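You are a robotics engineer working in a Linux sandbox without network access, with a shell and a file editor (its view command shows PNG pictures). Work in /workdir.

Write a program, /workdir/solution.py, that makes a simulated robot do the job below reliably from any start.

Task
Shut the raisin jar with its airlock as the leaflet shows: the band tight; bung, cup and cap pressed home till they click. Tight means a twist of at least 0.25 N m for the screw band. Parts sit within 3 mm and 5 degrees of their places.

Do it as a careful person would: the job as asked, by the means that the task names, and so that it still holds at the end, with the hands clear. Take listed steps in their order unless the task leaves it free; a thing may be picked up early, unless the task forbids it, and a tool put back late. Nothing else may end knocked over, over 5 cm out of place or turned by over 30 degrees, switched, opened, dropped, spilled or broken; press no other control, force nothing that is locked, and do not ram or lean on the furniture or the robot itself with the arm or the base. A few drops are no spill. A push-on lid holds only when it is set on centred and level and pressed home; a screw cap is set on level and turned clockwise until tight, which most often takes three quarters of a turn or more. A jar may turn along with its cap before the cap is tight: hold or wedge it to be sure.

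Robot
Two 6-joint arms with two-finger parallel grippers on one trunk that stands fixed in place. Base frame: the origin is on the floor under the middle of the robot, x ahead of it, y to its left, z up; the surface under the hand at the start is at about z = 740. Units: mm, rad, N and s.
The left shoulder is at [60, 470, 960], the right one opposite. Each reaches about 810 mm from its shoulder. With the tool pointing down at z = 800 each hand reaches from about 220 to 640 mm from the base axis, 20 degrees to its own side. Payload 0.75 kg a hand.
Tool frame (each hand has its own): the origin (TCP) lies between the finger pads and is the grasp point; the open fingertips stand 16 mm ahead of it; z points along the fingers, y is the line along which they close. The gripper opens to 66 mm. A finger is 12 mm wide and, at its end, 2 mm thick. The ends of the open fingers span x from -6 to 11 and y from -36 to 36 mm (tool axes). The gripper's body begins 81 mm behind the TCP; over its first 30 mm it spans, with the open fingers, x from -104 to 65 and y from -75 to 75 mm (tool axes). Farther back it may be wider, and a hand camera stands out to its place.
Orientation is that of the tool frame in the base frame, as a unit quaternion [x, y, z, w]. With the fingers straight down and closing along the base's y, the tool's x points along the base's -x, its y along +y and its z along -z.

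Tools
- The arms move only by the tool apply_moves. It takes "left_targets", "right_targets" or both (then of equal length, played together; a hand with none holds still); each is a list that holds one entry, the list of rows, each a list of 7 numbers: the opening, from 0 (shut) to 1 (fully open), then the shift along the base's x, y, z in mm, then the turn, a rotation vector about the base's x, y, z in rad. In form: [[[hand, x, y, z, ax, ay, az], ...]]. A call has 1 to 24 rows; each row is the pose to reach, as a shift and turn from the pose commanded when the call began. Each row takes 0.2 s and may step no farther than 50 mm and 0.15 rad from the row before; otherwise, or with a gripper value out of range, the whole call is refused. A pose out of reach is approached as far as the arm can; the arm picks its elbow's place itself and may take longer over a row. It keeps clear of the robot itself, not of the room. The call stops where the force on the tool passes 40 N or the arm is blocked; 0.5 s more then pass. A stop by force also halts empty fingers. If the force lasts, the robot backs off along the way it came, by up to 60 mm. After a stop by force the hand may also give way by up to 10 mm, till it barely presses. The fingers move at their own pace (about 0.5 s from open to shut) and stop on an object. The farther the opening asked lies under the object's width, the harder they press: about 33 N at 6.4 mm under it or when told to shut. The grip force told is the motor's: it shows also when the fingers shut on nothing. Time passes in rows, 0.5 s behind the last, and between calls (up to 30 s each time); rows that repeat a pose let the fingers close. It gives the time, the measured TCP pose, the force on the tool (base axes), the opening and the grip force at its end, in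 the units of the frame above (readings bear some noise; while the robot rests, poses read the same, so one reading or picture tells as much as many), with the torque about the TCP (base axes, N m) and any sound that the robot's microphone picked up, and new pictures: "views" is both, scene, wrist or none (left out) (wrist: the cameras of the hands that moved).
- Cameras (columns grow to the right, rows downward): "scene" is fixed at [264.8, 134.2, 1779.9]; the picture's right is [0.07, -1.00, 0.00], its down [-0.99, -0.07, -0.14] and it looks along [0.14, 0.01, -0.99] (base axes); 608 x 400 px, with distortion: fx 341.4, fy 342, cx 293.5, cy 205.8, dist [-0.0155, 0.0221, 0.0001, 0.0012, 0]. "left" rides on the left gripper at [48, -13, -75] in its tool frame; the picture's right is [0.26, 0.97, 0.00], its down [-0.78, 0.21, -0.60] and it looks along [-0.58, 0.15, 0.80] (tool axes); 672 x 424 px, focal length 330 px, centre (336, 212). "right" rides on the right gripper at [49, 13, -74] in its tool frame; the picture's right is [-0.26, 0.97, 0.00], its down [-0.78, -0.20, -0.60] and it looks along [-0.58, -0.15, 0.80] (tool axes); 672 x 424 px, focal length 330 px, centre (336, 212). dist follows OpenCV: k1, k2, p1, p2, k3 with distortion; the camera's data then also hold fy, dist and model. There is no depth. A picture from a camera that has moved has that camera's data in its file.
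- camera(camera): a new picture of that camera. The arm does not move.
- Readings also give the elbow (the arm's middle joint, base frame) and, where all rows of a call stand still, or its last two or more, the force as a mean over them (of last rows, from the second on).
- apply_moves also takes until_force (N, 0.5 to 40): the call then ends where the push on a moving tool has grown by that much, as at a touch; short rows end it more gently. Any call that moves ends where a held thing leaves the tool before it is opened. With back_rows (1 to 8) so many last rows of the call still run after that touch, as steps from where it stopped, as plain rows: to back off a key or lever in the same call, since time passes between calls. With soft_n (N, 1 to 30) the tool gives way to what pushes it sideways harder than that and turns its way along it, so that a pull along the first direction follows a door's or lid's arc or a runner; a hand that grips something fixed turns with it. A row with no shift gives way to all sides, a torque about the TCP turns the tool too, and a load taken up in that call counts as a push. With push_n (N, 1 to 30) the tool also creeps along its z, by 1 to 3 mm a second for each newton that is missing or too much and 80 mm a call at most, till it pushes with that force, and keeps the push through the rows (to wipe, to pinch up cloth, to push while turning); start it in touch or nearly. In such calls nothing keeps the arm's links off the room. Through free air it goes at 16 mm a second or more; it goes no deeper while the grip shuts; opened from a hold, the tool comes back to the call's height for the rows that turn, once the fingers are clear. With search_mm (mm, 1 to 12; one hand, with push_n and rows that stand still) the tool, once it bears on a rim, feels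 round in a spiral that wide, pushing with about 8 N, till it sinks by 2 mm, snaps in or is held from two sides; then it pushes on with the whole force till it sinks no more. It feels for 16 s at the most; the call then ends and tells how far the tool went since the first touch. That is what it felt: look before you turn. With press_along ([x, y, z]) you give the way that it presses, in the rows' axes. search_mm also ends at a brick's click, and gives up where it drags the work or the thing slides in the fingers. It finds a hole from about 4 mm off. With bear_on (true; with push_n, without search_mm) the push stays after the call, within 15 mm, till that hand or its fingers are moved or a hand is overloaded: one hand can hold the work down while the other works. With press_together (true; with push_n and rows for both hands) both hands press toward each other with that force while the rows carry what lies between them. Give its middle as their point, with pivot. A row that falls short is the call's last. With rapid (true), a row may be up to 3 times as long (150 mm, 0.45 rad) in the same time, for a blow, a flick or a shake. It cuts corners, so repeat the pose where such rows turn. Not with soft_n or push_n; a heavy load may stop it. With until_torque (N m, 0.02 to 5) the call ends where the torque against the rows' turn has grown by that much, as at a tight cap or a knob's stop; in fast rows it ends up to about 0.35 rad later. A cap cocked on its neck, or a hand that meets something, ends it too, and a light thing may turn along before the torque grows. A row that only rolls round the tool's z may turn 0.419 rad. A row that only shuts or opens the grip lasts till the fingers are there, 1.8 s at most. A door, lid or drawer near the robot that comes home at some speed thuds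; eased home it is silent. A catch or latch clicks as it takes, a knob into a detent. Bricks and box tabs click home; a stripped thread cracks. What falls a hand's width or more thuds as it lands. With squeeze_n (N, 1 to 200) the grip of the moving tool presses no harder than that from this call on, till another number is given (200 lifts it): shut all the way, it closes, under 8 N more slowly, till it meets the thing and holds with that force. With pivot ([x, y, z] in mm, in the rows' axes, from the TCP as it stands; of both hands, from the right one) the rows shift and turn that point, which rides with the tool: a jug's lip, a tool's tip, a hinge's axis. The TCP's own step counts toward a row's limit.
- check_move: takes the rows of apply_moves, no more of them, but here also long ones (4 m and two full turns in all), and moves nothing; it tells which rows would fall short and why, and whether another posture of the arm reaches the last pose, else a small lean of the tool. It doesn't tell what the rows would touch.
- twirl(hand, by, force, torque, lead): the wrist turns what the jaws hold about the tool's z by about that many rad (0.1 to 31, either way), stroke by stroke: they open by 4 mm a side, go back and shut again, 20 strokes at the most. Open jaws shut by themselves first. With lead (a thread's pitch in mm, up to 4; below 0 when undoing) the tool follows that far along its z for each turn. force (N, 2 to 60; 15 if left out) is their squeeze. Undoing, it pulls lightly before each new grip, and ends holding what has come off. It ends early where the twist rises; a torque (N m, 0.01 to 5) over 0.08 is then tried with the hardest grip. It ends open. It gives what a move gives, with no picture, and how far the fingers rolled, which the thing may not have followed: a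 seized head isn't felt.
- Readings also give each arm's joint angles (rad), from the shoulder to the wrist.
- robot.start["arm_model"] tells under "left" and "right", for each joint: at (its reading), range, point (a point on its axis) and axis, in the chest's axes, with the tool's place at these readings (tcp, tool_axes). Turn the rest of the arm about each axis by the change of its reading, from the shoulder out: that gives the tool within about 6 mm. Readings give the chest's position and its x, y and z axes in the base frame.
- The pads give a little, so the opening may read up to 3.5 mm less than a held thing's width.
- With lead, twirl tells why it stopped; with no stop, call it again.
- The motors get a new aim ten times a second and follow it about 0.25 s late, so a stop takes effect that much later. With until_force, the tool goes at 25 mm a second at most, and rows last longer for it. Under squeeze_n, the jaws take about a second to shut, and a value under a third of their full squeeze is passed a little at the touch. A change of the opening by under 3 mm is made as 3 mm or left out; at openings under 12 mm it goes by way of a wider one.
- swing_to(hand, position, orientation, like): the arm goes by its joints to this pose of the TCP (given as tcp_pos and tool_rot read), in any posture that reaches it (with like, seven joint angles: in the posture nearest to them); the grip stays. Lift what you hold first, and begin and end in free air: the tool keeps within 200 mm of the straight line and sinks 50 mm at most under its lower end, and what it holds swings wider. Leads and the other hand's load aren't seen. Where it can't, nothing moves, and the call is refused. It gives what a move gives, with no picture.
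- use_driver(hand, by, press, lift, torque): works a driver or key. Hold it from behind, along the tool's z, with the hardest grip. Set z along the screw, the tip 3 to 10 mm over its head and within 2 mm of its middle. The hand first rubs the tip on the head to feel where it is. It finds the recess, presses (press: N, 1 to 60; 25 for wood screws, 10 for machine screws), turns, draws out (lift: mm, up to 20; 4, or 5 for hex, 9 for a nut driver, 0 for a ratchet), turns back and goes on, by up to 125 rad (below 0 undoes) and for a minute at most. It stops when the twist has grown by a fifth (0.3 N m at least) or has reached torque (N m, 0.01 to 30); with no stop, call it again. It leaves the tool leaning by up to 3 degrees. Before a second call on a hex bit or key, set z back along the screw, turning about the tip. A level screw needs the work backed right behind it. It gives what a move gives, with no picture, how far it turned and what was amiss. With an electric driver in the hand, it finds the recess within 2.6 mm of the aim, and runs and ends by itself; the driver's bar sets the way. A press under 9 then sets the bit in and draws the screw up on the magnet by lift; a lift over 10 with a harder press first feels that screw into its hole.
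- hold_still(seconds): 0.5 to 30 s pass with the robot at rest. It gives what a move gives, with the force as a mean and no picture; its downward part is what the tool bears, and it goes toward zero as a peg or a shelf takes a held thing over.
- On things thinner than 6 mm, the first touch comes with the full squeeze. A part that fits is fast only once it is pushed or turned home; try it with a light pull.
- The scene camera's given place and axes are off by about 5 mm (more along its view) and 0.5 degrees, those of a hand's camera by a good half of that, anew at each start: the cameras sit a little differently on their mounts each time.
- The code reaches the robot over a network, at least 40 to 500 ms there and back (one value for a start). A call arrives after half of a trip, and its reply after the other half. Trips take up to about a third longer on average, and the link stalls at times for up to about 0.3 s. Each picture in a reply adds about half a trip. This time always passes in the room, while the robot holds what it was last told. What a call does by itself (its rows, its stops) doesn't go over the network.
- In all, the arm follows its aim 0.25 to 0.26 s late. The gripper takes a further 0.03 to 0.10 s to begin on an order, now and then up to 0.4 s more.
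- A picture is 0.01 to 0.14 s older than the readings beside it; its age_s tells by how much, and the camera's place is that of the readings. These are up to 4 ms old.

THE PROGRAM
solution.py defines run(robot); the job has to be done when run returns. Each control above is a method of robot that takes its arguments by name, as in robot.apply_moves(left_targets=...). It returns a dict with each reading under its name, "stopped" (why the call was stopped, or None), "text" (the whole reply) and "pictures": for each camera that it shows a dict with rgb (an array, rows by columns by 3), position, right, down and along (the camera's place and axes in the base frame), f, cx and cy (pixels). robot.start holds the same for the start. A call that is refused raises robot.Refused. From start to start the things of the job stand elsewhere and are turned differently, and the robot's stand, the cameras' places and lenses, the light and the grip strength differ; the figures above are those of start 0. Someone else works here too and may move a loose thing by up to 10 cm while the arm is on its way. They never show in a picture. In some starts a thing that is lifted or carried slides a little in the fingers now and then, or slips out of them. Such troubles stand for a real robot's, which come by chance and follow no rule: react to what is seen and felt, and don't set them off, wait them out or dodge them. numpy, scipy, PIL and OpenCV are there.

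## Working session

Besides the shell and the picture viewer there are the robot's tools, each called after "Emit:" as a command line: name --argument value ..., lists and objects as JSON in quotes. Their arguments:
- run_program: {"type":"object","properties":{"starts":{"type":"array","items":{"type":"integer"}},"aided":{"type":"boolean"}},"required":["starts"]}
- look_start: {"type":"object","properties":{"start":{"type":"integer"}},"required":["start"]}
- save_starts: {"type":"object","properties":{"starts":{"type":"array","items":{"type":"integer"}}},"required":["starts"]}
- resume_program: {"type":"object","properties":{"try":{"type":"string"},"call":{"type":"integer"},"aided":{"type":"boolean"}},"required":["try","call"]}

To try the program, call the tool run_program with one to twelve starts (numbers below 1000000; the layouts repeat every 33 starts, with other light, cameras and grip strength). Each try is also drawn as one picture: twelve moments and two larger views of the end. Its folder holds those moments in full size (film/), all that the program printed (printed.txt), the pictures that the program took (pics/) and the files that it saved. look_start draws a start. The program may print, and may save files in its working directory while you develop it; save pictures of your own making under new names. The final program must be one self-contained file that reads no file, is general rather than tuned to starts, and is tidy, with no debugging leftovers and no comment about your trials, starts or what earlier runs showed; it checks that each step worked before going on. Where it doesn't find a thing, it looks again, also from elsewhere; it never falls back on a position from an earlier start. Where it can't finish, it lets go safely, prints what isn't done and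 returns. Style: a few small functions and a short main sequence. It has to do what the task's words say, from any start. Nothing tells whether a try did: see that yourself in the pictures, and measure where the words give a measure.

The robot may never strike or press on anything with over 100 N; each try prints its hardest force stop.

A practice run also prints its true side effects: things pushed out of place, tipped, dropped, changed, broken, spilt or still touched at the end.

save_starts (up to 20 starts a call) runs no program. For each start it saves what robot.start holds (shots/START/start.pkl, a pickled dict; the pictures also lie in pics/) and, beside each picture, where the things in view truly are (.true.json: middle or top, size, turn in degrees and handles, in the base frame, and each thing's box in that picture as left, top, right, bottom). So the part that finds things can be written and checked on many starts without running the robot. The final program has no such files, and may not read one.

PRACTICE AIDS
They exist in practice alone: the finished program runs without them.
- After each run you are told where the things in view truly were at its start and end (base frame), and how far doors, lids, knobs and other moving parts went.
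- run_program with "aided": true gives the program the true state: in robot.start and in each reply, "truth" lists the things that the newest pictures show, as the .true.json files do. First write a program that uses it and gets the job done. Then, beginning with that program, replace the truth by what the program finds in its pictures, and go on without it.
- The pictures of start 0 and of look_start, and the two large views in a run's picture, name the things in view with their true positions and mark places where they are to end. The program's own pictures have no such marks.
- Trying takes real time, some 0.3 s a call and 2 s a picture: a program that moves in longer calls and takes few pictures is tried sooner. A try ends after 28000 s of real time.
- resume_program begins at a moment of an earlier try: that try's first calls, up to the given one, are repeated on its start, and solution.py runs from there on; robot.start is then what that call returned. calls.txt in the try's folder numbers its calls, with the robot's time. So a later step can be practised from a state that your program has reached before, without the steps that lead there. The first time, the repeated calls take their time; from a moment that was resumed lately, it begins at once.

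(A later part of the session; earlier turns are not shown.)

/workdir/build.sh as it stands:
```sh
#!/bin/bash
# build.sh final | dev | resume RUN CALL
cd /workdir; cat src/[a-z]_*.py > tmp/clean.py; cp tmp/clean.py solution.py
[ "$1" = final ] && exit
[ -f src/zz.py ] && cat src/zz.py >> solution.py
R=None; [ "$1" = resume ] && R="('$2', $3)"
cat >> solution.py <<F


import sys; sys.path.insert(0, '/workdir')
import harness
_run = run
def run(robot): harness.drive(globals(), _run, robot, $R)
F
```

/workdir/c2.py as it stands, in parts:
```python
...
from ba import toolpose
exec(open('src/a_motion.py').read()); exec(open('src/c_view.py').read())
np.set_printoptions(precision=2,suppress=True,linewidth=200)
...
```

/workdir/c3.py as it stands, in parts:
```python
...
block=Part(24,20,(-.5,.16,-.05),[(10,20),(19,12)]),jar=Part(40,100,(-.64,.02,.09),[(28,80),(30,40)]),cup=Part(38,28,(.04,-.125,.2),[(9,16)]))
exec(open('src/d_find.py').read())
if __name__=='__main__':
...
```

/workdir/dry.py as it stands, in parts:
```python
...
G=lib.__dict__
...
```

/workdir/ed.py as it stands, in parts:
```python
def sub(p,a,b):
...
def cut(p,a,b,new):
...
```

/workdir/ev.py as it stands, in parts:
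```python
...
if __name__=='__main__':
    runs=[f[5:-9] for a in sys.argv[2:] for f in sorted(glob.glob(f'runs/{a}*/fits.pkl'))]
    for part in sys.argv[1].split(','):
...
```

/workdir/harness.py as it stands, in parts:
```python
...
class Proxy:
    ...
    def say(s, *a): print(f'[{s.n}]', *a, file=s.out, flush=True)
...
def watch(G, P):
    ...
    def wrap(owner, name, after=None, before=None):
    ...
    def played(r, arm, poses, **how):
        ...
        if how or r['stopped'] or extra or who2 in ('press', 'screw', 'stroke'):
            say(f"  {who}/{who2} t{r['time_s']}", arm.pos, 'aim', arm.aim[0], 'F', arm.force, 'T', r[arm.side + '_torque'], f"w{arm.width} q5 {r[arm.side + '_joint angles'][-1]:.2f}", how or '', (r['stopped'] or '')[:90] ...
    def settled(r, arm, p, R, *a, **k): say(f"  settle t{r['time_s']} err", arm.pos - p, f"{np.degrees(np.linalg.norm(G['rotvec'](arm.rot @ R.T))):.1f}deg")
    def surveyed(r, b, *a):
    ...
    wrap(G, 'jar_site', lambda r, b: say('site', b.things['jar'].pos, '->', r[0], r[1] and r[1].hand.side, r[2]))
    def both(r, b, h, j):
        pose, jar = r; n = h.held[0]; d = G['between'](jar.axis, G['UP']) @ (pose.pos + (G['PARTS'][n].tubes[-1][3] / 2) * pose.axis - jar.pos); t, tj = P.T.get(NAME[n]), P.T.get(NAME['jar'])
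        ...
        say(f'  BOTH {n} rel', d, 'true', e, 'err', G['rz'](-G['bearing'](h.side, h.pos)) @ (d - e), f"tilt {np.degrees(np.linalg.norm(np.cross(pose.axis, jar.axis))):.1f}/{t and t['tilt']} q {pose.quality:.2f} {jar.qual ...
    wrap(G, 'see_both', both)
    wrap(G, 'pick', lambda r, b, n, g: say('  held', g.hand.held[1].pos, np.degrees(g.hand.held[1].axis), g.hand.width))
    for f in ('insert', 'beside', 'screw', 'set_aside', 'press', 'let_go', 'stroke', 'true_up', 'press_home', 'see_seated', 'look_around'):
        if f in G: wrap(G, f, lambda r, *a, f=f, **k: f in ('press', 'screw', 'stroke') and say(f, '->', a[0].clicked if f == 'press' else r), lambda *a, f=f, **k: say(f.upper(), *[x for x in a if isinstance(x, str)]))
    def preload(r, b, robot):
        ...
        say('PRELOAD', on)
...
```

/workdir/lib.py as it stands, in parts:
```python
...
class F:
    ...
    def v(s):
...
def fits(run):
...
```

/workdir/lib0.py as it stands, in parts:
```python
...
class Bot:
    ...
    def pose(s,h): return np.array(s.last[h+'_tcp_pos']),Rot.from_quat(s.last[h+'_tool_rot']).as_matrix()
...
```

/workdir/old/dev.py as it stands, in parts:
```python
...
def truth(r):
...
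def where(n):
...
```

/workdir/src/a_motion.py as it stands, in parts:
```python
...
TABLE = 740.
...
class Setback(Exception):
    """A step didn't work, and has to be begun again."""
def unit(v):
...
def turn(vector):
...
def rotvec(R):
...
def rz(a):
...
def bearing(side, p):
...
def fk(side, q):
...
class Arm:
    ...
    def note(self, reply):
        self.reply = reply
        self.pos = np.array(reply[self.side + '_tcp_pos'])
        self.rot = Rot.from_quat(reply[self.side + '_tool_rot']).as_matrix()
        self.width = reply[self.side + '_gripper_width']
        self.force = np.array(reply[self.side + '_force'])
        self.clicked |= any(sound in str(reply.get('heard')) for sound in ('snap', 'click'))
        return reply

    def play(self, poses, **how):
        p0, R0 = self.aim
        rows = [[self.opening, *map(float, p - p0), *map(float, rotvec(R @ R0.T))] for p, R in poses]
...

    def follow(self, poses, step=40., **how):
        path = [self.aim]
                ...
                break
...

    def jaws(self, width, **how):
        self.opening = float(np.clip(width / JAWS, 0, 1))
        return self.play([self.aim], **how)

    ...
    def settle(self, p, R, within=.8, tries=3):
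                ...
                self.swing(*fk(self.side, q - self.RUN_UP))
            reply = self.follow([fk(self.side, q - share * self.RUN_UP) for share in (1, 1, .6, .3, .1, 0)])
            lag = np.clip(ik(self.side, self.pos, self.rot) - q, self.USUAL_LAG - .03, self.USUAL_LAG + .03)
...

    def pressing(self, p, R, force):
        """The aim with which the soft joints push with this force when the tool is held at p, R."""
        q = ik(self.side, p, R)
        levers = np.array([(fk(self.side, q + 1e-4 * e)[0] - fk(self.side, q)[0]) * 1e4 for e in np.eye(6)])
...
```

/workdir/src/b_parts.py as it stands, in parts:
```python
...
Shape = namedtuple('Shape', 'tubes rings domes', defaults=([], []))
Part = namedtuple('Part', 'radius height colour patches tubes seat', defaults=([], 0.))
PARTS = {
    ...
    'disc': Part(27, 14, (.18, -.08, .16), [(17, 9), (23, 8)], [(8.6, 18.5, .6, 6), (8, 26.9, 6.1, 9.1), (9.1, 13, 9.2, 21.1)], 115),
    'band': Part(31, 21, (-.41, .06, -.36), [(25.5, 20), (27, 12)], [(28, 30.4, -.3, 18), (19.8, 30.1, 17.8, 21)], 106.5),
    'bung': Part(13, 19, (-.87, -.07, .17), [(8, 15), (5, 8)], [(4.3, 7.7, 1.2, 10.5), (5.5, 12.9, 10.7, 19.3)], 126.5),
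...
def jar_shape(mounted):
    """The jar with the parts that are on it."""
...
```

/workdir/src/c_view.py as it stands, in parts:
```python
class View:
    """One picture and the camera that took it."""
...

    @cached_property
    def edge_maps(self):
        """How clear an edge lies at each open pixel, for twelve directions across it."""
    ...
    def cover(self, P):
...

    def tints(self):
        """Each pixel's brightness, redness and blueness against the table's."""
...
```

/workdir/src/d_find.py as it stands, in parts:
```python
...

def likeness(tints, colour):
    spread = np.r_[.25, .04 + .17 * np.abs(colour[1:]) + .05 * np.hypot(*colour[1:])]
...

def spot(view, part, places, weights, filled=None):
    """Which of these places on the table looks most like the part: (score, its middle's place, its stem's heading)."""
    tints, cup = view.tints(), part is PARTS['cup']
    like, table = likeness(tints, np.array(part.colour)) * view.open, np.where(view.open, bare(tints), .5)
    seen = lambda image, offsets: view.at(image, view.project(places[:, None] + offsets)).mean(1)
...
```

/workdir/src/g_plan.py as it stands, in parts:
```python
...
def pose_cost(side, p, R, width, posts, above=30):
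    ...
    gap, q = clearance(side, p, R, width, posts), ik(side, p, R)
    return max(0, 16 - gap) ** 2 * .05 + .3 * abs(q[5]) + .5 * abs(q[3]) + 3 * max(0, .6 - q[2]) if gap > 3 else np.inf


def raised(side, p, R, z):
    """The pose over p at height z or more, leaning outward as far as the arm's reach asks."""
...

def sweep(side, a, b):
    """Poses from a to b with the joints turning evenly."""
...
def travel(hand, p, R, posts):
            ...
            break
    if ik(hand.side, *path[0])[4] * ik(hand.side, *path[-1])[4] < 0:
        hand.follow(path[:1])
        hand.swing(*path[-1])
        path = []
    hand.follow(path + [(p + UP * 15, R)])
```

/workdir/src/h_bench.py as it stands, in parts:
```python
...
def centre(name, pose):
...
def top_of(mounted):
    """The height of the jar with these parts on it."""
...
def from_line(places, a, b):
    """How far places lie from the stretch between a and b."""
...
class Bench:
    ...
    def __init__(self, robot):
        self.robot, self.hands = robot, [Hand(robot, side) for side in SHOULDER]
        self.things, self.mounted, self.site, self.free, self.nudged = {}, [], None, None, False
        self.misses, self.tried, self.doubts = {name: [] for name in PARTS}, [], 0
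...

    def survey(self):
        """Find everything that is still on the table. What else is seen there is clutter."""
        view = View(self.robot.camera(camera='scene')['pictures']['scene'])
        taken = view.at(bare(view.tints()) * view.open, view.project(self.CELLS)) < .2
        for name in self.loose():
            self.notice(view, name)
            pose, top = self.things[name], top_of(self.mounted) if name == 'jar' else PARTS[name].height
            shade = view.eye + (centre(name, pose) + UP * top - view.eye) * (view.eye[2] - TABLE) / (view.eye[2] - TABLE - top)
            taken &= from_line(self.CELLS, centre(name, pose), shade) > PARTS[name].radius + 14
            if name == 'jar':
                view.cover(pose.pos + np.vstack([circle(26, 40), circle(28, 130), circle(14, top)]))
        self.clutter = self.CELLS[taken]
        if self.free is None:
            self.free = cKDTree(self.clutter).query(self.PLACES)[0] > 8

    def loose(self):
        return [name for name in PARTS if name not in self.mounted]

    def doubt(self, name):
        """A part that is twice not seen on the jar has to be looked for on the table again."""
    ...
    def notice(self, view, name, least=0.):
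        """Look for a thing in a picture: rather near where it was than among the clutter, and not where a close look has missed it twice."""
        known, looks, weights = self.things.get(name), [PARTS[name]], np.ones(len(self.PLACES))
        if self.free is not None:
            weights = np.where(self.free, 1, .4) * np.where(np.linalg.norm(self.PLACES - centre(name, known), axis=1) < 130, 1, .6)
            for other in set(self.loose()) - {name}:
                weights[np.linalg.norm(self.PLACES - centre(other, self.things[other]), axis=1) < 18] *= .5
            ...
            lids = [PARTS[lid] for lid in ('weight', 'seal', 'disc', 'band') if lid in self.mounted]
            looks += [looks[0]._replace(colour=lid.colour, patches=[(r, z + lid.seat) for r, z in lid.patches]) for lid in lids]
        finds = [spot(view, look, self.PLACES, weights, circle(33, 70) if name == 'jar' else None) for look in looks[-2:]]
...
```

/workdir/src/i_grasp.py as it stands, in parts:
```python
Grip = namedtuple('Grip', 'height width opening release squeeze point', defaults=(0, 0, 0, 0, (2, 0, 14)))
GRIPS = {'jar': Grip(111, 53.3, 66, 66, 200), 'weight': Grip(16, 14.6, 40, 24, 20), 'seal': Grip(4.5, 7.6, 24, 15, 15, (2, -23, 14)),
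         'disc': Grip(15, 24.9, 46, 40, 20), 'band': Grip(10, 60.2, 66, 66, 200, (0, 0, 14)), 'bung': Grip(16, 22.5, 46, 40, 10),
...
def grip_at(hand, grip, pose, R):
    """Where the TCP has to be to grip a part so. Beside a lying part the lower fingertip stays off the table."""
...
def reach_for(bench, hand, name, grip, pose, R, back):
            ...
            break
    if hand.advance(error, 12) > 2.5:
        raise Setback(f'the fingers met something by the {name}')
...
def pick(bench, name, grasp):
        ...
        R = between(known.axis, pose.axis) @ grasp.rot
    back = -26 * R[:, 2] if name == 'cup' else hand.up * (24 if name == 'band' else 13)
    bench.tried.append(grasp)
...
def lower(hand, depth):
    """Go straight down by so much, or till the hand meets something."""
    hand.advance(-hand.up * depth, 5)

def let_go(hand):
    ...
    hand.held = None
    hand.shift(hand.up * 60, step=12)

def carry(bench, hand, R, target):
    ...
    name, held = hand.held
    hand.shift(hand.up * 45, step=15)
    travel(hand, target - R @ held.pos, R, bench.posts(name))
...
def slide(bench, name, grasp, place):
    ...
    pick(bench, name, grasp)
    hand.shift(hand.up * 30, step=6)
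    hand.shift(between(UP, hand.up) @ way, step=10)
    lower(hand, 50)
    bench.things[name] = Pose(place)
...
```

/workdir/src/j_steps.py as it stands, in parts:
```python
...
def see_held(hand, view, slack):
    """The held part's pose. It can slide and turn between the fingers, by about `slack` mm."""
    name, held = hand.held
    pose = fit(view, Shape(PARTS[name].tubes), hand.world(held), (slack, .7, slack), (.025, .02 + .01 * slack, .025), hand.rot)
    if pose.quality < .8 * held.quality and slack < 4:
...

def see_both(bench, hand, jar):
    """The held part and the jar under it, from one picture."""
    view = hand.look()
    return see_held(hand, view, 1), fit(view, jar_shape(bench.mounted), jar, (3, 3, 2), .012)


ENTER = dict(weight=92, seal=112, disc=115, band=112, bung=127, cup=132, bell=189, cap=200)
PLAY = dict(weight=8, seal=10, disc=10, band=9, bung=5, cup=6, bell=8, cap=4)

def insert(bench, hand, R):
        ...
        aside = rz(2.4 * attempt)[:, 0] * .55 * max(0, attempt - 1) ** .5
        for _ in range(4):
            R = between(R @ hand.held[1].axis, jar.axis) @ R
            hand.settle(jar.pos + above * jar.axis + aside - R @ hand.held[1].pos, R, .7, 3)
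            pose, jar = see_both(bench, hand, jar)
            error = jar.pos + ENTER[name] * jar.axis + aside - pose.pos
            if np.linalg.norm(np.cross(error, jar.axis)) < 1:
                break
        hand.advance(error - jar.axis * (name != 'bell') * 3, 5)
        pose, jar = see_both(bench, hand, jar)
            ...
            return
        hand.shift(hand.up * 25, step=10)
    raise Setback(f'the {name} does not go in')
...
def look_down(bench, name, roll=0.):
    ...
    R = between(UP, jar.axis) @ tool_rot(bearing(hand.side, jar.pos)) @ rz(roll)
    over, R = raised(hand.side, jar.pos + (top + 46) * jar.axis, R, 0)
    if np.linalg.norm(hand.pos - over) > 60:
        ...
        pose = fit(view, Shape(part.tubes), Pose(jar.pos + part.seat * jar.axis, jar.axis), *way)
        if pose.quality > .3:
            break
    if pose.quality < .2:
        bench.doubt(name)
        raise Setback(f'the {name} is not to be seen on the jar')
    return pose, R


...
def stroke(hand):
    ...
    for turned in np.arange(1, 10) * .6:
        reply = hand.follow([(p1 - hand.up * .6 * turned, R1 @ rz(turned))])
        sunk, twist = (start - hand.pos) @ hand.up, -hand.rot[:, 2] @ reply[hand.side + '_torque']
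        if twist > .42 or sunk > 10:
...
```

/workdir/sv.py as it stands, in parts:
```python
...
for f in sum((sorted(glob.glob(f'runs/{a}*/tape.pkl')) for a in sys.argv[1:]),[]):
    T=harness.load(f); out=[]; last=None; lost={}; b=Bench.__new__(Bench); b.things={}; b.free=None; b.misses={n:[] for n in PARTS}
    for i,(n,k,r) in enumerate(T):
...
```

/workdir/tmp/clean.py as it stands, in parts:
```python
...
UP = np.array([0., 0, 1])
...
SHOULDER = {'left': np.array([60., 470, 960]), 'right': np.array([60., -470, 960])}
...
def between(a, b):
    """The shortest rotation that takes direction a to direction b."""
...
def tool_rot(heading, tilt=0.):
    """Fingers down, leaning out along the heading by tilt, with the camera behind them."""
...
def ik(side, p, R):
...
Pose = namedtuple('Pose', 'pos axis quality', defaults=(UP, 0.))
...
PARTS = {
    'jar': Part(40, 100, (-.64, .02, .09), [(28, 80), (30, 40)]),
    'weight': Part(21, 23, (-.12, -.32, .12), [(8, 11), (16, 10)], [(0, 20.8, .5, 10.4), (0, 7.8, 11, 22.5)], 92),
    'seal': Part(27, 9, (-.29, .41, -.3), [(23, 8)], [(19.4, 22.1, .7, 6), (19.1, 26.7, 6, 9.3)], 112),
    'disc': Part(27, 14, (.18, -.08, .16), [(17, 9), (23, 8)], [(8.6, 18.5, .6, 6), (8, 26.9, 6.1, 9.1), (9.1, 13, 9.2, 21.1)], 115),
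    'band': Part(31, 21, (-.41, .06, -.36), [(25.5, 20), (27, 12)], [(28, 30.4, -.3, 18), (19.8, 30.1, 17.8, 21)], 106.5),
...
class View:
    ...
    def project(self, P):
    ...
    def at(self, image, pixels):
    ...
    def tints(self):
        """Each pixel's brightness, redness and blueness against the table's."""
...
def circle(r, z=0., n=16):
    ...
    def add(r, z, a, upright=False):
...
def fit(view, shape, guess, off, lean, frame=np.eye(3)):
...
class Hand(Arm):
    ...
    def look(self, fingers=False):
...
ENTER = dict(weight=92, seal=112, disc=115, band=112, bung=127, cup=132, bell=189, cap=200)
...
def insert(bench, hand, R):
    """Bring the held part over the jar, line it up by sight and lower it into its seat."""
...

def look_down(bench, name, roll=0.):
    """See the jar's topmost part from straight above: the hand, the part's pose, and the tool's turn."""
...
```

View /workdir/tmp/s.png

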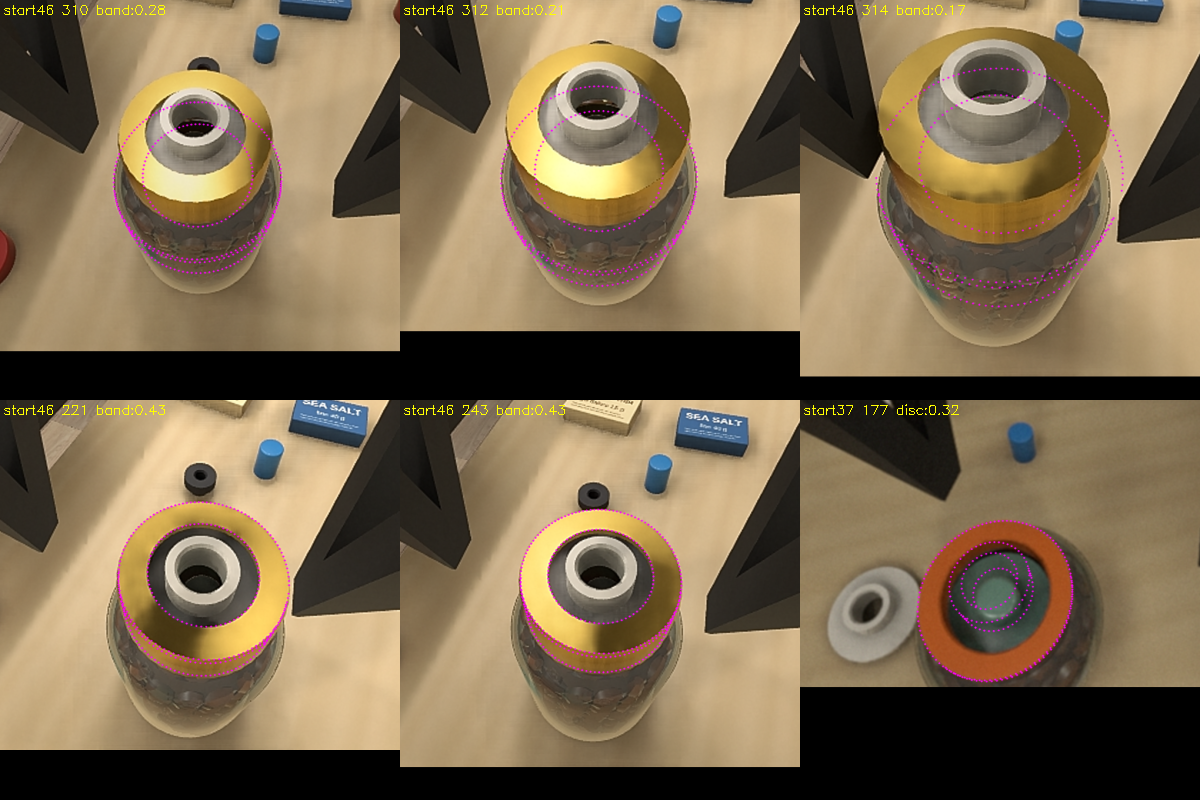

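```bash
cd /workdir && cat > tmp/v6.py <<'E'
import sys; sys.path.insert(0,'/workdir')
from ev import *
def like(t,colour):
    spread=np.r_[.6,.05+.3*np.abs(colour[1:])+.1*np.hypot(*colour[1:])]
    return np.exp(-.5*(((t-colour)/spread)**2).sum(-1))
def shows(v,tt,name,pose):
    P=np.vstack([circle(r,z) for r,z in PARTS[name].patches])@between(UP,pose.axis).T+pose.pos; u=v.project(P); k=v.at(v.open,u)>0; t=v.at(tt,u)[k]
    return like(t,np.array(PARTS[name].colour)).mean(),np.median(t,0)
D={}; O=list(ENTER)
def one(run):
    out=[]; seen=set()
    A=fits(run)
    for f,g in zip(A,A[1:]+[None]):
        if f.who in('sight','look_down') and f.name not in('jar','cup') and not(g and g.call==f.call and g.name==f.name) and f.pose.quality>.2 and f.truth:
            if np.linalg.norm(f.pose.pos[:2]-f.truth['centre'][:2])>22 or (f.who,f.name,f.call//25) in seen: continue
            seen.add((f.who,f.name,f.call//25)); v=f.v(); tt=v.tints(); out.append(((f.who,f.name),run,f.call,*shows(v,tt,f.name,f.pose)))
            if f.who=='look_down' and f.name!='cap':
                n=O[O.index(f.name)+1]
                if n!='cup': out.append((('absent',n),run,f.call,*shows(v,tt,n,Pose(f.pose.pos+(PARTS[n].seat-PARTS[f.name].seat)*f.pose.axis,f.pose.axis))))
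    return out
runs=[f[5:-9] for a in ('024','025') for f in sorted(glob.glob(f'runs/{a}*/fits.pkl'))]
with Pool(2) as p:
    for r in sum(p.map(one,runs,1),[]): D.setdefault(r[0],[]).append(r[1:])
for k in sorted(D):
    s=np.array([r[2] for r in D[k]]); t=np.array([r[3] for r in D[k]]); i=s.argmin() if k[0]!='absent' else s.argmax()
    print(*k,len(s),np.percentile(s,[0,10,50,90,100]).round(2).tolist(),'tint',[round(float(x),2) for x in np.median(t,0)],[round(float(x),2) for x in t.std(0)],D[k][i][:2])
E
python tmp/v6.py
```

```text
absent band 25 [0.0, 0.01, 0.02, 0.02, 0.02] tint [0.17, -0.08, 0.16] [0.06, 0.01, 0.01] ('025_start34', 154)
absent bung 67 [0.2, 0.3, 0.52, 0.6, 0.65] tint [-0.85, -0.08, 0.12] [0.17, 0.02, 0.02] ('024_start5', 258)
absent cap 3 [0.02, 0.02, 0.02, 0.02, 0.02] tint [-0.19, -0.35, 0.37] [0.04, 0.05, 0.03] ('025_start48', 847)
absent disc 27 [0.0, 0.01, 0.02, 0.03, 0.07] tint [-0.44, 0.46, -0.38] [0.09, 0.01, 0.03] ('025_start37', 105)
absent seal 11 [0.01, 0.01, 0.02, 0.03, 0.04] tint [-0.24, -0.07, 0.06] [0.12, 0.02, 0.03] ('025_start34', 48)
look_down band 67 [0.19, 0.62, 0.8, 0.85, 0.91] tint [-0.21, 0.05, -0.39] [0.17, 0.02, 0.1] ('025_start46', 310)
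look_down bell 3 [0.82, 0.82, 0.83, 0.86, 0.86] tint [-0.31, -0.82, 0.57] [0.06, 0.01, 0.0] ('025_start46', 584)
look_down bung 20 [0.69, 0.7, 0.72, 0.79, 0.8] tint [-0.84, -0.1, 0.23] [0.07, 0.01, 0.01] ('025_start42', 336)
look_down cap 8 [0.89, 0.92, 0.95, 0.96, 0.96] tint [-0.58, 0.87, 0.13] [0.03, 0.05, 0.01] ('024_start3', 482)
look_down disc 25 [0.93, 0.96, 0.98, 0.98, 0.99] tint [0.23, -0.08, 0.17] [0.05, 0.0, 0.01] ('025_start42', 156)
look_down seal 27 [0.66, 0.75, 0.82, 0.88, 0.92] tint [-0.32, 0.47, -0.4] [0.06, 0.01, 0.02] ('025_start42', 101)
look_down weight 11 [0.85, 0.89, 0.96, 0.98, 0.98] tint [-0.11, -0.34, 0.13] [0.08, 0.01, 0.02] ('025_start42', 57)
```

```bash
cd /workdir && cat > tmp/v7.py <<'E'
import sys; sys.path.insert(0,'/workdir')
from lib import *
for d in (600,640,660,680,690,700,710):
    p=SHOULDER['left']+[d,0,0]; p[2]=742
    print(d,*[f"{t}:{ik('left',p-R@[2,0,14],R)[1]:.2f}/{ik('left',p-R@[2,0,14],R)[2]:.2f}" for t in (0,8,16,24,32,39,45) for R in [tool_rot(0,np.radians(t))]])
E
python tmp/v7.py; grep -E "PICK seal|held|fit seal r15" runs/025_start40/out.txt | head -9 | cut -c1-140; grep -h "^\[[0-9]*\] PICK" runs/025*/out.txt | awk '{print $8}' | tr -d , | sort -n | awk '{a[NR]=$1} END{print a[int(NR*.5)],a[int(NR*.7)],a[int(NR*.8)],a[int(NR*.9)],a[NR]}'
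```

```text
600 0:1.46/0.23 8:1.25/0.67 16:1.14/0.92 24:1.06/1.11 32:1.02/1.26 39:1.00/1.37 45:1.00/1.44
640 0:1.58/0.00 8:1.58/0.00 16:1.32/0.55 24:1.20/0.82 32:1.14/1.02 39:1.10/1.14 45:1.09/1.23
660 0:1.58/0.00 8:1.58/0.00 16:1.49/0.20 24:1.29/0.64 32:1.20/0.87 39:1.16/1.02 45:1.15/1.11
680 0:1.58/0.00 8:1.58/0.00 16:1.59/0.00 24:1.42/0.38 32:1.29/0.70 39:1.23/0.87 45:1.21/0.98
690 0:1.58/0.00 8:1.58/0.00 16:1.59/0.00 24:1.56/0.10 32:1.34/0.59 39:1.27/0.79 45:1.24/0.91
700 0:1.58/0.00 8:1.58/0.00 16:1.59/0.00 24:1.61/0.00 32:1.40/0.47 39:1.31/0.70 45:1.28/0.83
710 0:1.58/0.00 8:1.58/0.00 16:1.59/0.00 24:1.61/0.00 32:1.48/0.30 39:1.36/0.60 45:1.32/0.75
[17]   held [  5.    0.  124.7] [ -1.8  -0.  -57.3] 53.0
[39]   held [ 2.6  0.  30.9] [ -2.5   0.  -57.2] 14.8
[68] PICK seal 4.5 left q [-0.62, 1.38, 0.45, 0.05, 0.9, -0.12] tilt 24 yz 0 skew 0
[73]   fit seal r15 [611.3  73.  735.1] d [ 9.8  9.9 -1.2] ax [ 3.  -0.8] q0.50 <seal 611,64 z740-749 yaw-64 tilt0>
[90] PICK seal 4.5 left q [-0.53, 1.39, 0.48, -0.37, 0.81, 0.71] tilt 32 yz 0 skew 0
[95]   fit seal r15 [611.1  68.4 738.2] d [9.6 5.3 2.9] ax [2.6 0. ] q0.56 <seal 611,64 z740-749 yaw-64 tilt0>
[112] PICK seal 4.5 left q [-0.62, 1.38, 0.45, 0.05, 0.9, -0.12] tilt 24 yz 0 skew 0
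[117]   fit seal r15 [612.5  72.5 735.5] d [10.9  9.5 -2.1] ax [ 2.8 -0.7] q0.54 <seal 611,64 z740-749 yaw-64 tilt0>
[134] PICK seal 4.5 left q [-0.73, 1.31, 0.64, 0.5, 0.82, -1.01] tilt 32 yz 0 skew 0
1.19 1.3 1.34 1.38 1.4
```

```bash
cd /workdir && cat ed.py && cat > tmp/e1.py <<'E'
import sys; sys.path.insert(0,'/workdir')
from ed import *
cut('a_motion.py','    def follow(self','    def jaws(self','''    def follow(self, poses, step=40.):
        path = [self.aim]
        for p, R in poses:
            p0, R0 = path[-1]
            swing = rotvec(R @ R0.T)
            n = int(max(np.linalg.norm(p - p0) / step, np.linalg.norm(swing) / .14)) + 1
            path += [(p0 + (p - p0) * i / n, turn(swing * i / n) @ R0) for i in range(1, n + 1)]
        for i in range(1, len(path), 24):
            if why := self.play(path[i:i + 24])['stopped']:
                raise Setback(why.split(';')[0])

    def shift(self, by, step=12.):
        self.follow([(self.aim[0] + by, self.aim[1])], step)

    def advance(self, by, give=4.5):
        """Move so far in short steps, or till the hand falls behind its aim by `give` mm, as at a touch. Gives the way left."""
        goal, way, lead = self.pos + by, unit(by), self.aim[0] - self.pos
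        while True:
            left, lag = (goal - self.pos) @ way, (self.aim[0] - self.pos - lead) @ way
            if left < .8:
                return 0.
            if lag > give:
                self.shift((1 - lag) * way)
                return left
            self.shift(min(left, give + 1.5 - lag) * way + .5 * (goal - self.pos - left * way), 3.5)

''')
sub('a_motion.py',"        self.reply = reply\n","")
sub('a_motion.py',"        self.force = np.array(reply[self.side + '_force'])\n","        self.twist = -self.rot[:, 2] @ reply[self.side + '_torque']\n")
sub('a_motion.py',"reply = self.follow([fk(self.side, q - share","self.follow([fk(self.side, q - share")
sub('a_motion.py',"                break\n        return reply\n\n    def pressing","                break\n\n    def pressing")
sub('a_motion.py',"        return self.play([self.aim], **how)","        self.play([self.aim], **how)")
sub('j_steps.py',"""        reply = hand.follow([(p1 - hand.up * .6 * turned, R1 @ rz(turned))])
        sunk, twist = (start - hand.pos) @ hand.up, -hand.rot[:, 2] @ reply[hand.side + '_torque']""","""        hand.follow([(p1 - hand.up * .6 * turned, R1 @ rz(turned))])
        sunk, twist = (start - hand.pos) @ hand.up, hand.twist""")
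cut('g_plan.py','def raised(','def sweep(','''def raised(side, p, R, z=0., most=1.3):
    """The pose over p at height z or more, leaning outward as far as the arm's reach asks."""
    p, across = np.r_[p[:2], max(z, p[2])], rz(bearing(side, p))[:, 1]
    for lean in np.arange(0, most, .05):
        q = ik(side, p, turn(-lean * across) @ R)
        if q[2] > .4 and q[1] < 1.39:
            return p, turn(-lean * across) @ R
    return p, R


''')
sub('g_plan.py',"3 * max(0, .6 - q[2]) if gap","3 * max(0, .6 - q[2]) + 20 * max(0, q[1] - 1.25) if gap")
sub('g_plan.py',"""    if ik(hand.side, *path[0])[4] * ik(hand.side, *path[-1])[4] < 0:
        hand.follow(path[:1])
        hand.swing(*path[-1])
        path = []
""","""    bends = np.array([ik(hand.side, *pose)[4] for pose in path])
    if bends[0] * bends[-1] < 0:
        straight = np.flatnonzero(abs(bends) < .3)
        hand.follow(path[:straight[0] + 1])
        path = path[straight[-1]:]
        hand.swing(*path[0])
""")
# colour
sub('b_parts.py',"Part = namedtuple('Part', 'radius height colour patches tubes seat', defaults=([], 0.))","Part = namedtuple('Part', 'radius height colour patches tubes seat gloss', defaults=([], 0., .25))")
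sub('b_parts.py',"(-.41, .06, -.36)","(-.3, .06, -.36)")
sub('b_parts.py',"106.5),","106.5, .42),")
cut('d_find.py','def likeness(','def spot(','''def likeness(tints, colour, gloss, loose=1.):
    """How well tints match a colour whose brightness varies by `gloss`."""
    spread = np.r_[gloss, loose * (.04 + .17 * np.abs(colour[1:]) + .05 * np.hypot(*colour[1:]))]
    return np.exp(-.5 * (((tints - colour) / spread) ** 2).sum(-1))


def bare(tints):
    """How much each pixel looks like the bare table, lit or in shade."""
    return likeness(tints, np.zeros(3), .5)


def shows(view, name, pose):
    """Whether the top of a part in this pose has the part's colour. The cup has none."""
    inner, outer, _, top = PARTS[name].tubes[-1]
    pixels = view.project(pose.pos + circle((inner + outer) / 2, top) @ between(UP, pose.axis).T)
    return name == 'cup' or likeness(view.at(view.tints, pixels), PARTS[name].colour, .6, 1.7) @ view.at(view.open, pixels) > .5 * view.at(view.open, pixels).sum()


''')
sub('d_find.py',"tints, cup = view.tints(), part is PARTS['cup']\n    like, table = likeness(tints, np.array(part.colour)) * view.open, np.where(view.open, bare(tints), .5)","cup = part is PARTS['cup']\n    like, table = likeness(view.tints, part.colour, part.gloss) * view.open, np.where(view.open, bare(view.tints), .5)")
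sub('c_view.py',"    def tints(self):","    @cached_property\n    def tints(self):")
sub('h_bench.py',"self.site, self.free, self.nudged = {}, [], None, None, False","self.site, self.first, self.nudged = {}, [], None, None, False")
cut('h_bench.py','    def survey(self','    def loose(self','''    def survey(self):
        """Find everything that is still on the table. What else is seen there is clutter."""
        view = View(self.robot.camera(camera='scene')['pictures']['scene'])
        self.first = self.first or view
        changed = cv2.dilate(np.uint8(cv2.blur(abs(view.tints - self.first.tints).max(2), (3, 3)) > .1), np.ones((5, 5)))
        taken = view.at(bare(view.tints) * view.open, view.project(self.CELLS)) < .2
        for name in self.loose():
            self.stirred = view.at(changed | (view.open == 0), view.project(self.PLACES + UP * PARTS[name].height / 2)) > 0
            self.notice(view, name)
            pose, top = self.things[name], top_of(self.mounted) if name == 'jar' else PARTS[name].height
            shade = view.eye + (centre(name, pose) + UP * top - view.eye) * (view.eye[2] - TABLE) / (view.eye[2] - TABLE - top)
            taken &= from_line(self.CELLS, centre(name, pose), shade) > PARTS[name].radius + 14
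            if name == 'jar':
                view.cover(pose.pos + np.vstack([circle(26, 40), circle(28, 130), circle(14, top)]))
        self.clutter = self.CELLS[taken]

''')
sub('h_bench.py','''rather near where it was than among the clutter, and not where a close look has missed it twice."""''','''rather where it was or something has changed, and not where a close look has missed it twice."""''')
sub('h_bench.py','''        if self.free is not None:
            weights = np.where(self.free, 1, .4) * np.where(np.linalg.norm(self.PLACES - centre(name, known), axis=1) < 130, 1, .6)
''','''        if known:
            weights = np.where(self.stirred | (np.linalg.norm(self.PLACES - centre(name, known), axis=1) < 25), 1, .5 if self.misses[name] else .2)
''')
sub('h_bench.py',"looks[0]._replace(colour=lid.colour, patches","looks[0]._replace(colour=lid.colour, gloss=lid.gloss, patches")
# grasp
sub('i_grasp.py',"15, 15, (2, -23, 14))","15, 15, (2, -22.5, 14))")
sub('i_grasp.py',"if hand.advance(error, 12) > 2.5:","if hand.advance(error, 6) > 2.5:")
sub('i_grasp.py',"    back = -26 * R","    R = raised(hand.side, grip_at(hand, grip, pose, R), R, most=.16)[1]\n    back = -26 * R")
sub('i_grasp.py',"hand.advance(-hand.up * depth, 5)","hand.advance(-hand.up * depth)")
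sub('i_grasp.py',"hand.shift(hand.up * 60, step=12)","hand.shift(hand.up * 60)")
sub('i_grasp.py',"hand.shift(hand.up * 45, step=15)","hand.shift(hand.up * 45)")
sub('i_grasp.py',"""    hand.shift(hand.up * 30, step=6)
    hand.shift(between(UP, hand.up) @ way, step=10)
""","""    for by in hand.up * 38, between(UP, hand.up) @ way, hand.up * -15:
        hand.shift(by, 8)
""")
# steps
sub('j_steps.py',"(slack, .7, slack), (.025, .02 + .01 * slack, .025)","(slack, .4 * slack + .4, slack), (.02 + .005 * slack, .02 + .01 * slack, .025)")
sub('j_steps.py','''def see_both(bench, hand, jar):
    """The held part and the jar under it, from one picture."""
    view = hand.look()
    return see_held(hand, view, 1), fit(view, jar_shape(bench.mounted), jar, (3, 3, 2), .012)
''','''def see_both(bench, hand, jar, off=3.):
    """The held part and the jar under it, from one picture."""
    view = hand.look()
    return see_held(hand, view, 1), fit(view, jar_shape(bench.mounted), jar, (off, off, off / 4 + 1.25), .012)
''')
sub('j_steps.py',"""        for _ in range(4):
            R = between""","""        for look in range(4):
            R = between""")
sub('j_steps.py',"""            pose, jar = see_both(bench, hand, jar)
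            error""","""            pose, jar = see_both(bench, hand, jar, 3 if attempt or look else 6.5)
            error""")
sub('j_steps.py',"hand.advance(error - jar.axis * (name != 'bell') * 3, 5)","hand.advance(error - jar.axis * (name != 'bell') * 7)")
sub('j_steps.py',"hand.shift(hand.up * 25, step=10)","hand.shift(hand.up * 25)")
sub('j_steps.py',"PLAY = dict(weight=8, seal=10, disc=10,","PLAY = dict(weight=12, seal=16, disc=12,")
sub('j_steps.py',"(top + 46) * jar.axis, R, 0)","(top + 46) * jar.axis, R)")
sub('j_steps.py',"""        if pose.quality > .3:
            break
    if pose.quality < .2:
        bench.doubt(name)
        raise Setback(f'the {name} is not to be seen on the jar')
    return pose, R
""","""        if pose.quality > .33:
            break
    if pose.quality < .2 or not shows(view, name, pose):
        bench.doubt(name)
        raise Setback(f'the {name} is not to be seen on the jar')
    bench.things['jar'] = Pose(centre('jar', pose))
    return pose, R
""")
import re
s=open('src/j_steps.py').read(); s=s.replace(", step=12)",")"); open('src/j_steps.py','w').write(s)
sub('../harness.py',"'F', arm.force,","'F', r[arm.side + '_force'],")
sub('../harness.py',"""say(f"  settle t{r['time_s']} err",""","""say("  settle err",""")
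sub('../harness.py',"    wrap(G, 'see_both', both)\n","    wrap(G, 'see_both', both)\n    wrap(G['Arm'], 'advance', lambda r, h, by, *a: say(f'  ADV {sys._getframe(2).f_code.co_name} by', by, f'left {r:.1f}', 'at', h.pos))\n")
sub('../harness.py',"def both(r, b, h, j):","def both(r, b, h, j, *a):")
E
python tmp/e1.py && ./build.sh dev && grep -n "tints()\|\.free\|\.reply\|\.force" src/*.py *.py | grep -v "^solution\|^t[0-9]" | head; cat dry.sh; cat dry.py
```

```text
def sub(p,a,b):
    p='src/'+p if not p.endswith('harness.py') else p; s=open(p).read(); assert a in s,(p,a); open(p,'w').write(s.replace(a,b))
def cut(p,a,b,new):
    p='src/'+p if not p.endswith('harness.py') else p; s=open(p).read(); i=s.index(a); j=s.index(b,i) if b else len(s); open(p,'w').write(s[:i]+new+s[j:])
(timeout 550 python3 dry.py $(seq 0 2 32) > tmp/d0.txt 2>&1 & timeout 550 python3 dry.py $(seq 1 2 32) > tmp/d1.txt 2>&1; wait); sort -n tmp/d0.txt tmp/d1.txt | sed -E 's/weight/w/g; s/ ASIDE/!/g; s/ MOVED/!/g; s/ [a-z]*:[lr](0|8|16)( |$)/\2/g; s/ [a-z]*:[lr](0|8|16)( |$)/\2/g; s/ [a-z]*:[lr](0|8|16)( |$)/\2/g; s/r-?0s/s/g; s/s-?0//g'
"""plans every layout offline, without a robot"""
import sys,time
from lib import *
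import lib
from t13 import layout
G=lib.__dict__
def dry(s):
    t0=time.time()
    st=pickle.load(open(f'shots/{s}/start.pkl','rb')); L=layout(s)
    for k in range(34,70,33):
        pass
    rb=type('R',(),{'start':st})(); b=Bench.__new__(Bench); b.hands=[Hand(rb,sd) for sd in SHOULDER]; b.mounted=[]; b.things={}; out=[]; b.misses={n:[] for n in PARTS}
    for n,t in L.items():
        if t:
            c=np.r_[t['centre'][:2],740.]; h=np.radians(t['yaw'])
            b.things[n]=lying(n,c-14*rz(h)[:,0]*(n=='cup'),h)
    if 'jar' not in b.things: return print(s,'no jar')
    y0=L['block']['centre'][1] if L['block'] else -170; x0=L['block']['centre'][0] if L['block'] else 590; C=b.CELLS
    clutter=C[~((C[:,0]>x0-285)&(C[:,0]<x0+125)&(C[:,1]>y0-100)&(C[:,1]<y0+415))]
    b.things.setdefault('block',Pose(np.array([x0,y0,740.])))
    for n in PARTS: b.things.setdefault(n,Pose(np.array([400.,480,740])))
    def paint():
        b.clutter=clutter
    def pick_(bench,n,g):
        g.hand.held=(n,g.held); out.append(f"{n}:{g.hand.side[0]}{np.degrees(np.arccos(-g.rot[2,2])):.0f}"+(f"/h{g.grip.height}r{np.degrees(g.rot[2,1]):.0f}s{np.degrees(g.rot[:,1]@b.things[n].axis):.0f}" if n=='cup' else ''))
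    def slide_(bench,n,g,p): pick_(bench,n,g); b.things[n]=Pose(p); out.append('MOVED')
    def put_(bench,h,R,t): n,held=h.held; b.things[n]=Pose(t,R@held.axis); out.append('ASIDE')
    def ins_(bench,h,R): out[-1]+=f">{np.degrees(np.arccos(-R[2,2])):.0f}" if h.held[0]=='cup' else ''
    G.update(slide=slide_,pick=pick_,put_down=put_,insert=ins_,press=lambda *a:0,let_go=lambda *a:0)
    b.site=None; b.nudged=False; b.tried=[]; paint()
    for name in FINISH:
        for _ in range(12):
            try:
                if name in b.mounted: break
                if b.site is None: bring_jar(b)
                else: mount(b,name)
            except StopIteration: pass
            except Setback as w: out.append(f'FAIL({w})'); b.mounted.append(name); b.site=b.things['jar'].pos; break
        else: out.append('LOOP'); b.mounted.append(name)
    print(s,' '.join(out),f'{time.time()-t0:.0f}s',flush=True)
for s in map(int,sys.argv[1:]): dry(s)Traceback (most recent call last):
  File "/workdir/tmp/e1.py", line 160, in <module>
    sub('../harness.py',"'F', arm.force,","'F', r[arm.side + '_force'],")
    ~~~^^^^^^^^^^^^^^^^^^^^^^^^^^^^^^^^^^^^^^^^^^^^^^^^^^^^^^^^^^^^^^^^^^
  File "/workdir/ed.py", line 2, in sub
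    p='src/'+p if not p.endswith('harness.py') else p; s=open(p).read(); assert a in s,(p,a); open(p,'w').write(s.replace(a,b))
                                                         ~~~~^^^
FileNotFoundError: [Errno 2] No such file or directory: '../harness.py'
```

```bash
cd /workdir && cat > tmp/e2.py <<'E'
import sys; sys.path.insert(0,'/workdir')
from ed import *
sub('harness.py',"'F', arm.force,","'F', r[arm.side + '_force'],")
sub('harness.py',"""say(f"  settle t{r['time_s']} err",""","""say("  settle err",""")
sub('harness.py',"    wrap(G, 'see_both', both)\n","    wrap(G, 'see_both', both)\n    wrap(G['Arm'], 'advance', lambda r, h, by, *a: say(f'  ADV {sys._getframe(2).f_code.co_name} by', by, f'left {r:.1f}', 'at', h.pos))\n")
sub('harness.py',"def both(r, b, h, j):","def both(r, b, h, j, *a):")
sub('h_bench.py',"""            self.stirred = view.at(changed | (view.open == 0), view.project(self.PLACES + UP * PARTS[name].height / 2)) > 0
""","""            self.stirred = view.at(changed | (view.open == 0), view.project(self.PLACES + UP * 8)) > 0
""")
E
python tmp/e2.py && ./build.sh dev && sed -i 's/b.free=None/b.first=None/' sv.py && (timeout 560 python sv.py 025_start3 025_start40 025_start41 025_start42 > tmp/a.txt & timeout 560 python sv.py 025_start44 025_start45 025_start46 025_start48 025_start64 > tmp/b.txt; wait); cat tmp/a.txt tmp/b.txt; cat t14.py | head -30
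```

```text
025_start34 0:0.48(2) 1:0.86(5) 2:0.83(8) 3:0.91(6) 4:0.85(1) 5:0.84(4) | absent weight:0.01 seal:0.00 disc:0.33 band:0.30 bung:0.05
025_start35 0:0.55(9) 1:0.93(6) 2:0.89(4) 3:0.94(6) 4:0.85(3) 5:0.69(5) 6:0.52(5) 7:0.51(5) 8:0.42(5) | absent weight:0.02 seal:0.01 disc:0.23 band:0.22 bung:0.08 cup:0.05 bell:0.03 cap:0.06
025_start37 0:0.34(12) 1:0.89(12) 2:0.53(9) 3:0.79(16) 2:0.66(10) 3:0.81(13) 4:0.63(11) | absent weight:0.01 seal:0.01 disc:0.13 band:0.01 bung:0.06
025_start40 0:0.44(12) 1:0.64(11) 2:0.81(11) 3:0.75(11) 4:0.46(8) | absent weight:0.04 seal:0.04 disc:0.37 band:0.01
025_start41 0:0.38(3) 1:0.81(1) 2:0.48(1) 3:0.86(1) 4:0.75(1) 5:0.65(3) | absent weight:0.03 seal:0.00 disc:0.17 band:0.12 bung:0.05
025_start42 0:0.51(3) 1:0.72(9) 2:0.74(7) 3:0.82(6) 4:0.62(2) 5:0.54(6) | absent weight:0.01 seal:0.00 disc:0.38 band:0.30 bung:0.04
025_start44 0:0.44(13) 1:0.48(11) 2:0.55(6) 3:0.70(4) 4:0.47(5) | absent weight:0.02 seal:0.11 disc:0.17 band:0.13
025_start45 0:0.48(15) 1:0.86(9) 2:0.77(9) 3:0.88(9) 4:0.73(13) 5:0.61(8) | absent weight:0.01 seal:0.00 disc:0.45 band:0.31 bung:0.03
025_start46 0:0.42(7) 1:0.84(9) 2:0.73(11) 3:0.84(11) 4:0.78(9) 5:0.83(8) 6:0.60(8) 7:0.56(9) 8:0.43(10) | absent weight:0.01 seal:0.00 disc:0.48 band:0.36 bung:0.02 cup:0.04 bell:0.04 cap:0.04
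025_start48 0:0.57(11) 1:0.85(10) 2:0.63(10) 3:0.89(10) 4:0.77(8) 5:0.70(8) 6:0.50(8) 7:0.48(8) 8:0.36(8) | absent weight:0.01 seal:0.01 disc:0.18 band:0.19 bung:0.01 cup:0.04 bell:0.03 cap:0.03
025_start64 0:0.46(11) 1:0.84(10) 2:0.88(11) 3:0.87(11) 4:0.86(11) 5:0.77(13) | absent weight:0.02 seal:0.00 disc:0.37 band:0.35 bung:0.14
import sys
from lib import *
from t13 import layout
ims=[]
for s in map(int,sys.argv[1:]):
    im=np.full((330,440,3),255,np.uint8); px=lambda p:(int(220-p[1]*.58),int(320-(p[0]-190)*.58))
    for sd in SHOULDER:
        for r in (555,593,735): cv2.circle(im,px(SHOULDER[sd]),int(r*.58),(200,200,200),1)
    for n,t in layout(s).items():
        if t:
            p=np.array(t['centre'])
            if n=='cup':
                d=rz(np.radians(t['yaw']))[:,0]; cv2.line(im,px(p-30*d),px(p-5*d),(0,160,160),18); cv2.line(im,px(p),px(p+38*d),(0,160,160),4)
            else: cv2.circle(im,px(p),int(PARTS[n].radius*.58),(200,0,0),1)
            cv2.putText(im,n,(px(p)[0]-12,px(p)[1]+3),0,.35,(0,0,0))
    cv2.putText(im,str(s),(5,20),0,.7,(0,0,255)); ims.append(im)
grid(ims,'tmp/s.png',4); print('ok')
```

```bash
cd /workdir && bash dry.sh | cut -c1-170
```

```text
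0 w:l0! jar:l8! cup:l50/h66s-15>40 cap:l24 4s
1 jar:l8! cup:r12/h48r9! cup:l16/h48>74 bell:l32 3s
2 jar:l0! cup:l42/h13r-17! cup:l0/h48>90 bell:r24 cap:r24 2s
3 cup:r0/h48>90 bell:r24 cap:l32 2s
4 jar:l32! disc:l24 cup:l26/h48r-25>90 cap:r0! 7s
5 jar:r24! w:l24 seal:r24 disc:l24 band:r24 bung:r24 cup:r19/h48r-17>82 bell:r32 3s
6 disc:l32 band:l32 cup:r33/h48r24s15>74 1s
7 jar:l0! seal:l39! band:r8! bung:l24 cup:l0/h48>90 3s
8 disc:l8! jar:l24! w:l39! band:r24 bung:r24 cup:l18/h48r-9>106 bell:r32 cap:r32 2s
9 cup:l8/h48>82 1s
10 bung:r24 cup:r0/h48>90 bell:l8! cap:r32 1s
11 bung:l0! jar:l16! disc:l39! cup:r8/h48>98 cap:r24 4s
12 jar:l8! w:l24 band:r24 bung:r24 cup:r0/h48>90 bell:r32 cap:r32 2s
13 jar:l0! cup:r39/h48>51 4s
14 jar:l8! seal:l24 cup:r18/h48r-9>106 cap:r32 2s
15 bung:r16! jar:r0! disc:l39! cup:r45/h66r-24s-15>58 6s
16 band:r8! jar:r24! cup:l0/h48>90 4s
17 jar:l0! w:r0! seal:l32 cup:r0/h48>90 bell:r0! cap:l24 2s
18 disc:r39! band:l24 cup:r0/h48s-15>90 2s
19 disc:l32 cup:r45/h48>45 bell:l24! cap:r32 1s
20 cup:r0/h48>90 bell:r24 cap:r24 1s
21 disc:l16! cup:r0/h48>90 1s
22 jar:r16! w:l24! disc:r24 bung:l32! cup:r8/h48s15>98 bell:r24 2s
23 jar:r16! seal:r32 disc:l39! cup:r9/h48r-8s15>90 bell:r24 2s
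24 jar:l24! disc:l32 cup:r0/h48>90 cap:r0! 2s
25 jar:r0! band:l24 cup:r23/h48r-17>106 2s
26 jar:l0! cup:l48/h13r39! cup:l0/h48>90 bell:l32 2s
27 seal:l0! jar:l16! band:r0! cup:l9/h48r-9>90 cap:r24! 5s
28 jar:r8! w:r32 disc:l32 bung:r32 cup:r12/h48r-9>98 bell:l39! 2s
29 band:l32! cup:l23/h48r17! jar:r32! cup:l24/h48>66 bell:l24 3s
30 jar:r0! w:l24 seal:l24 disc:r32 bung:r32 cup:r0/h48>90 cap:r32 2s
31 jar:l0! w:l24 seal:l32 band:l24 block:r32! cup:r52/h13r-45! cup:l12/h48r-9>98 bell:r0! 22s
32 jar:l0! disc:l24 cup:l9/h48r9>90 bell:l32 cap:l32 2s
```

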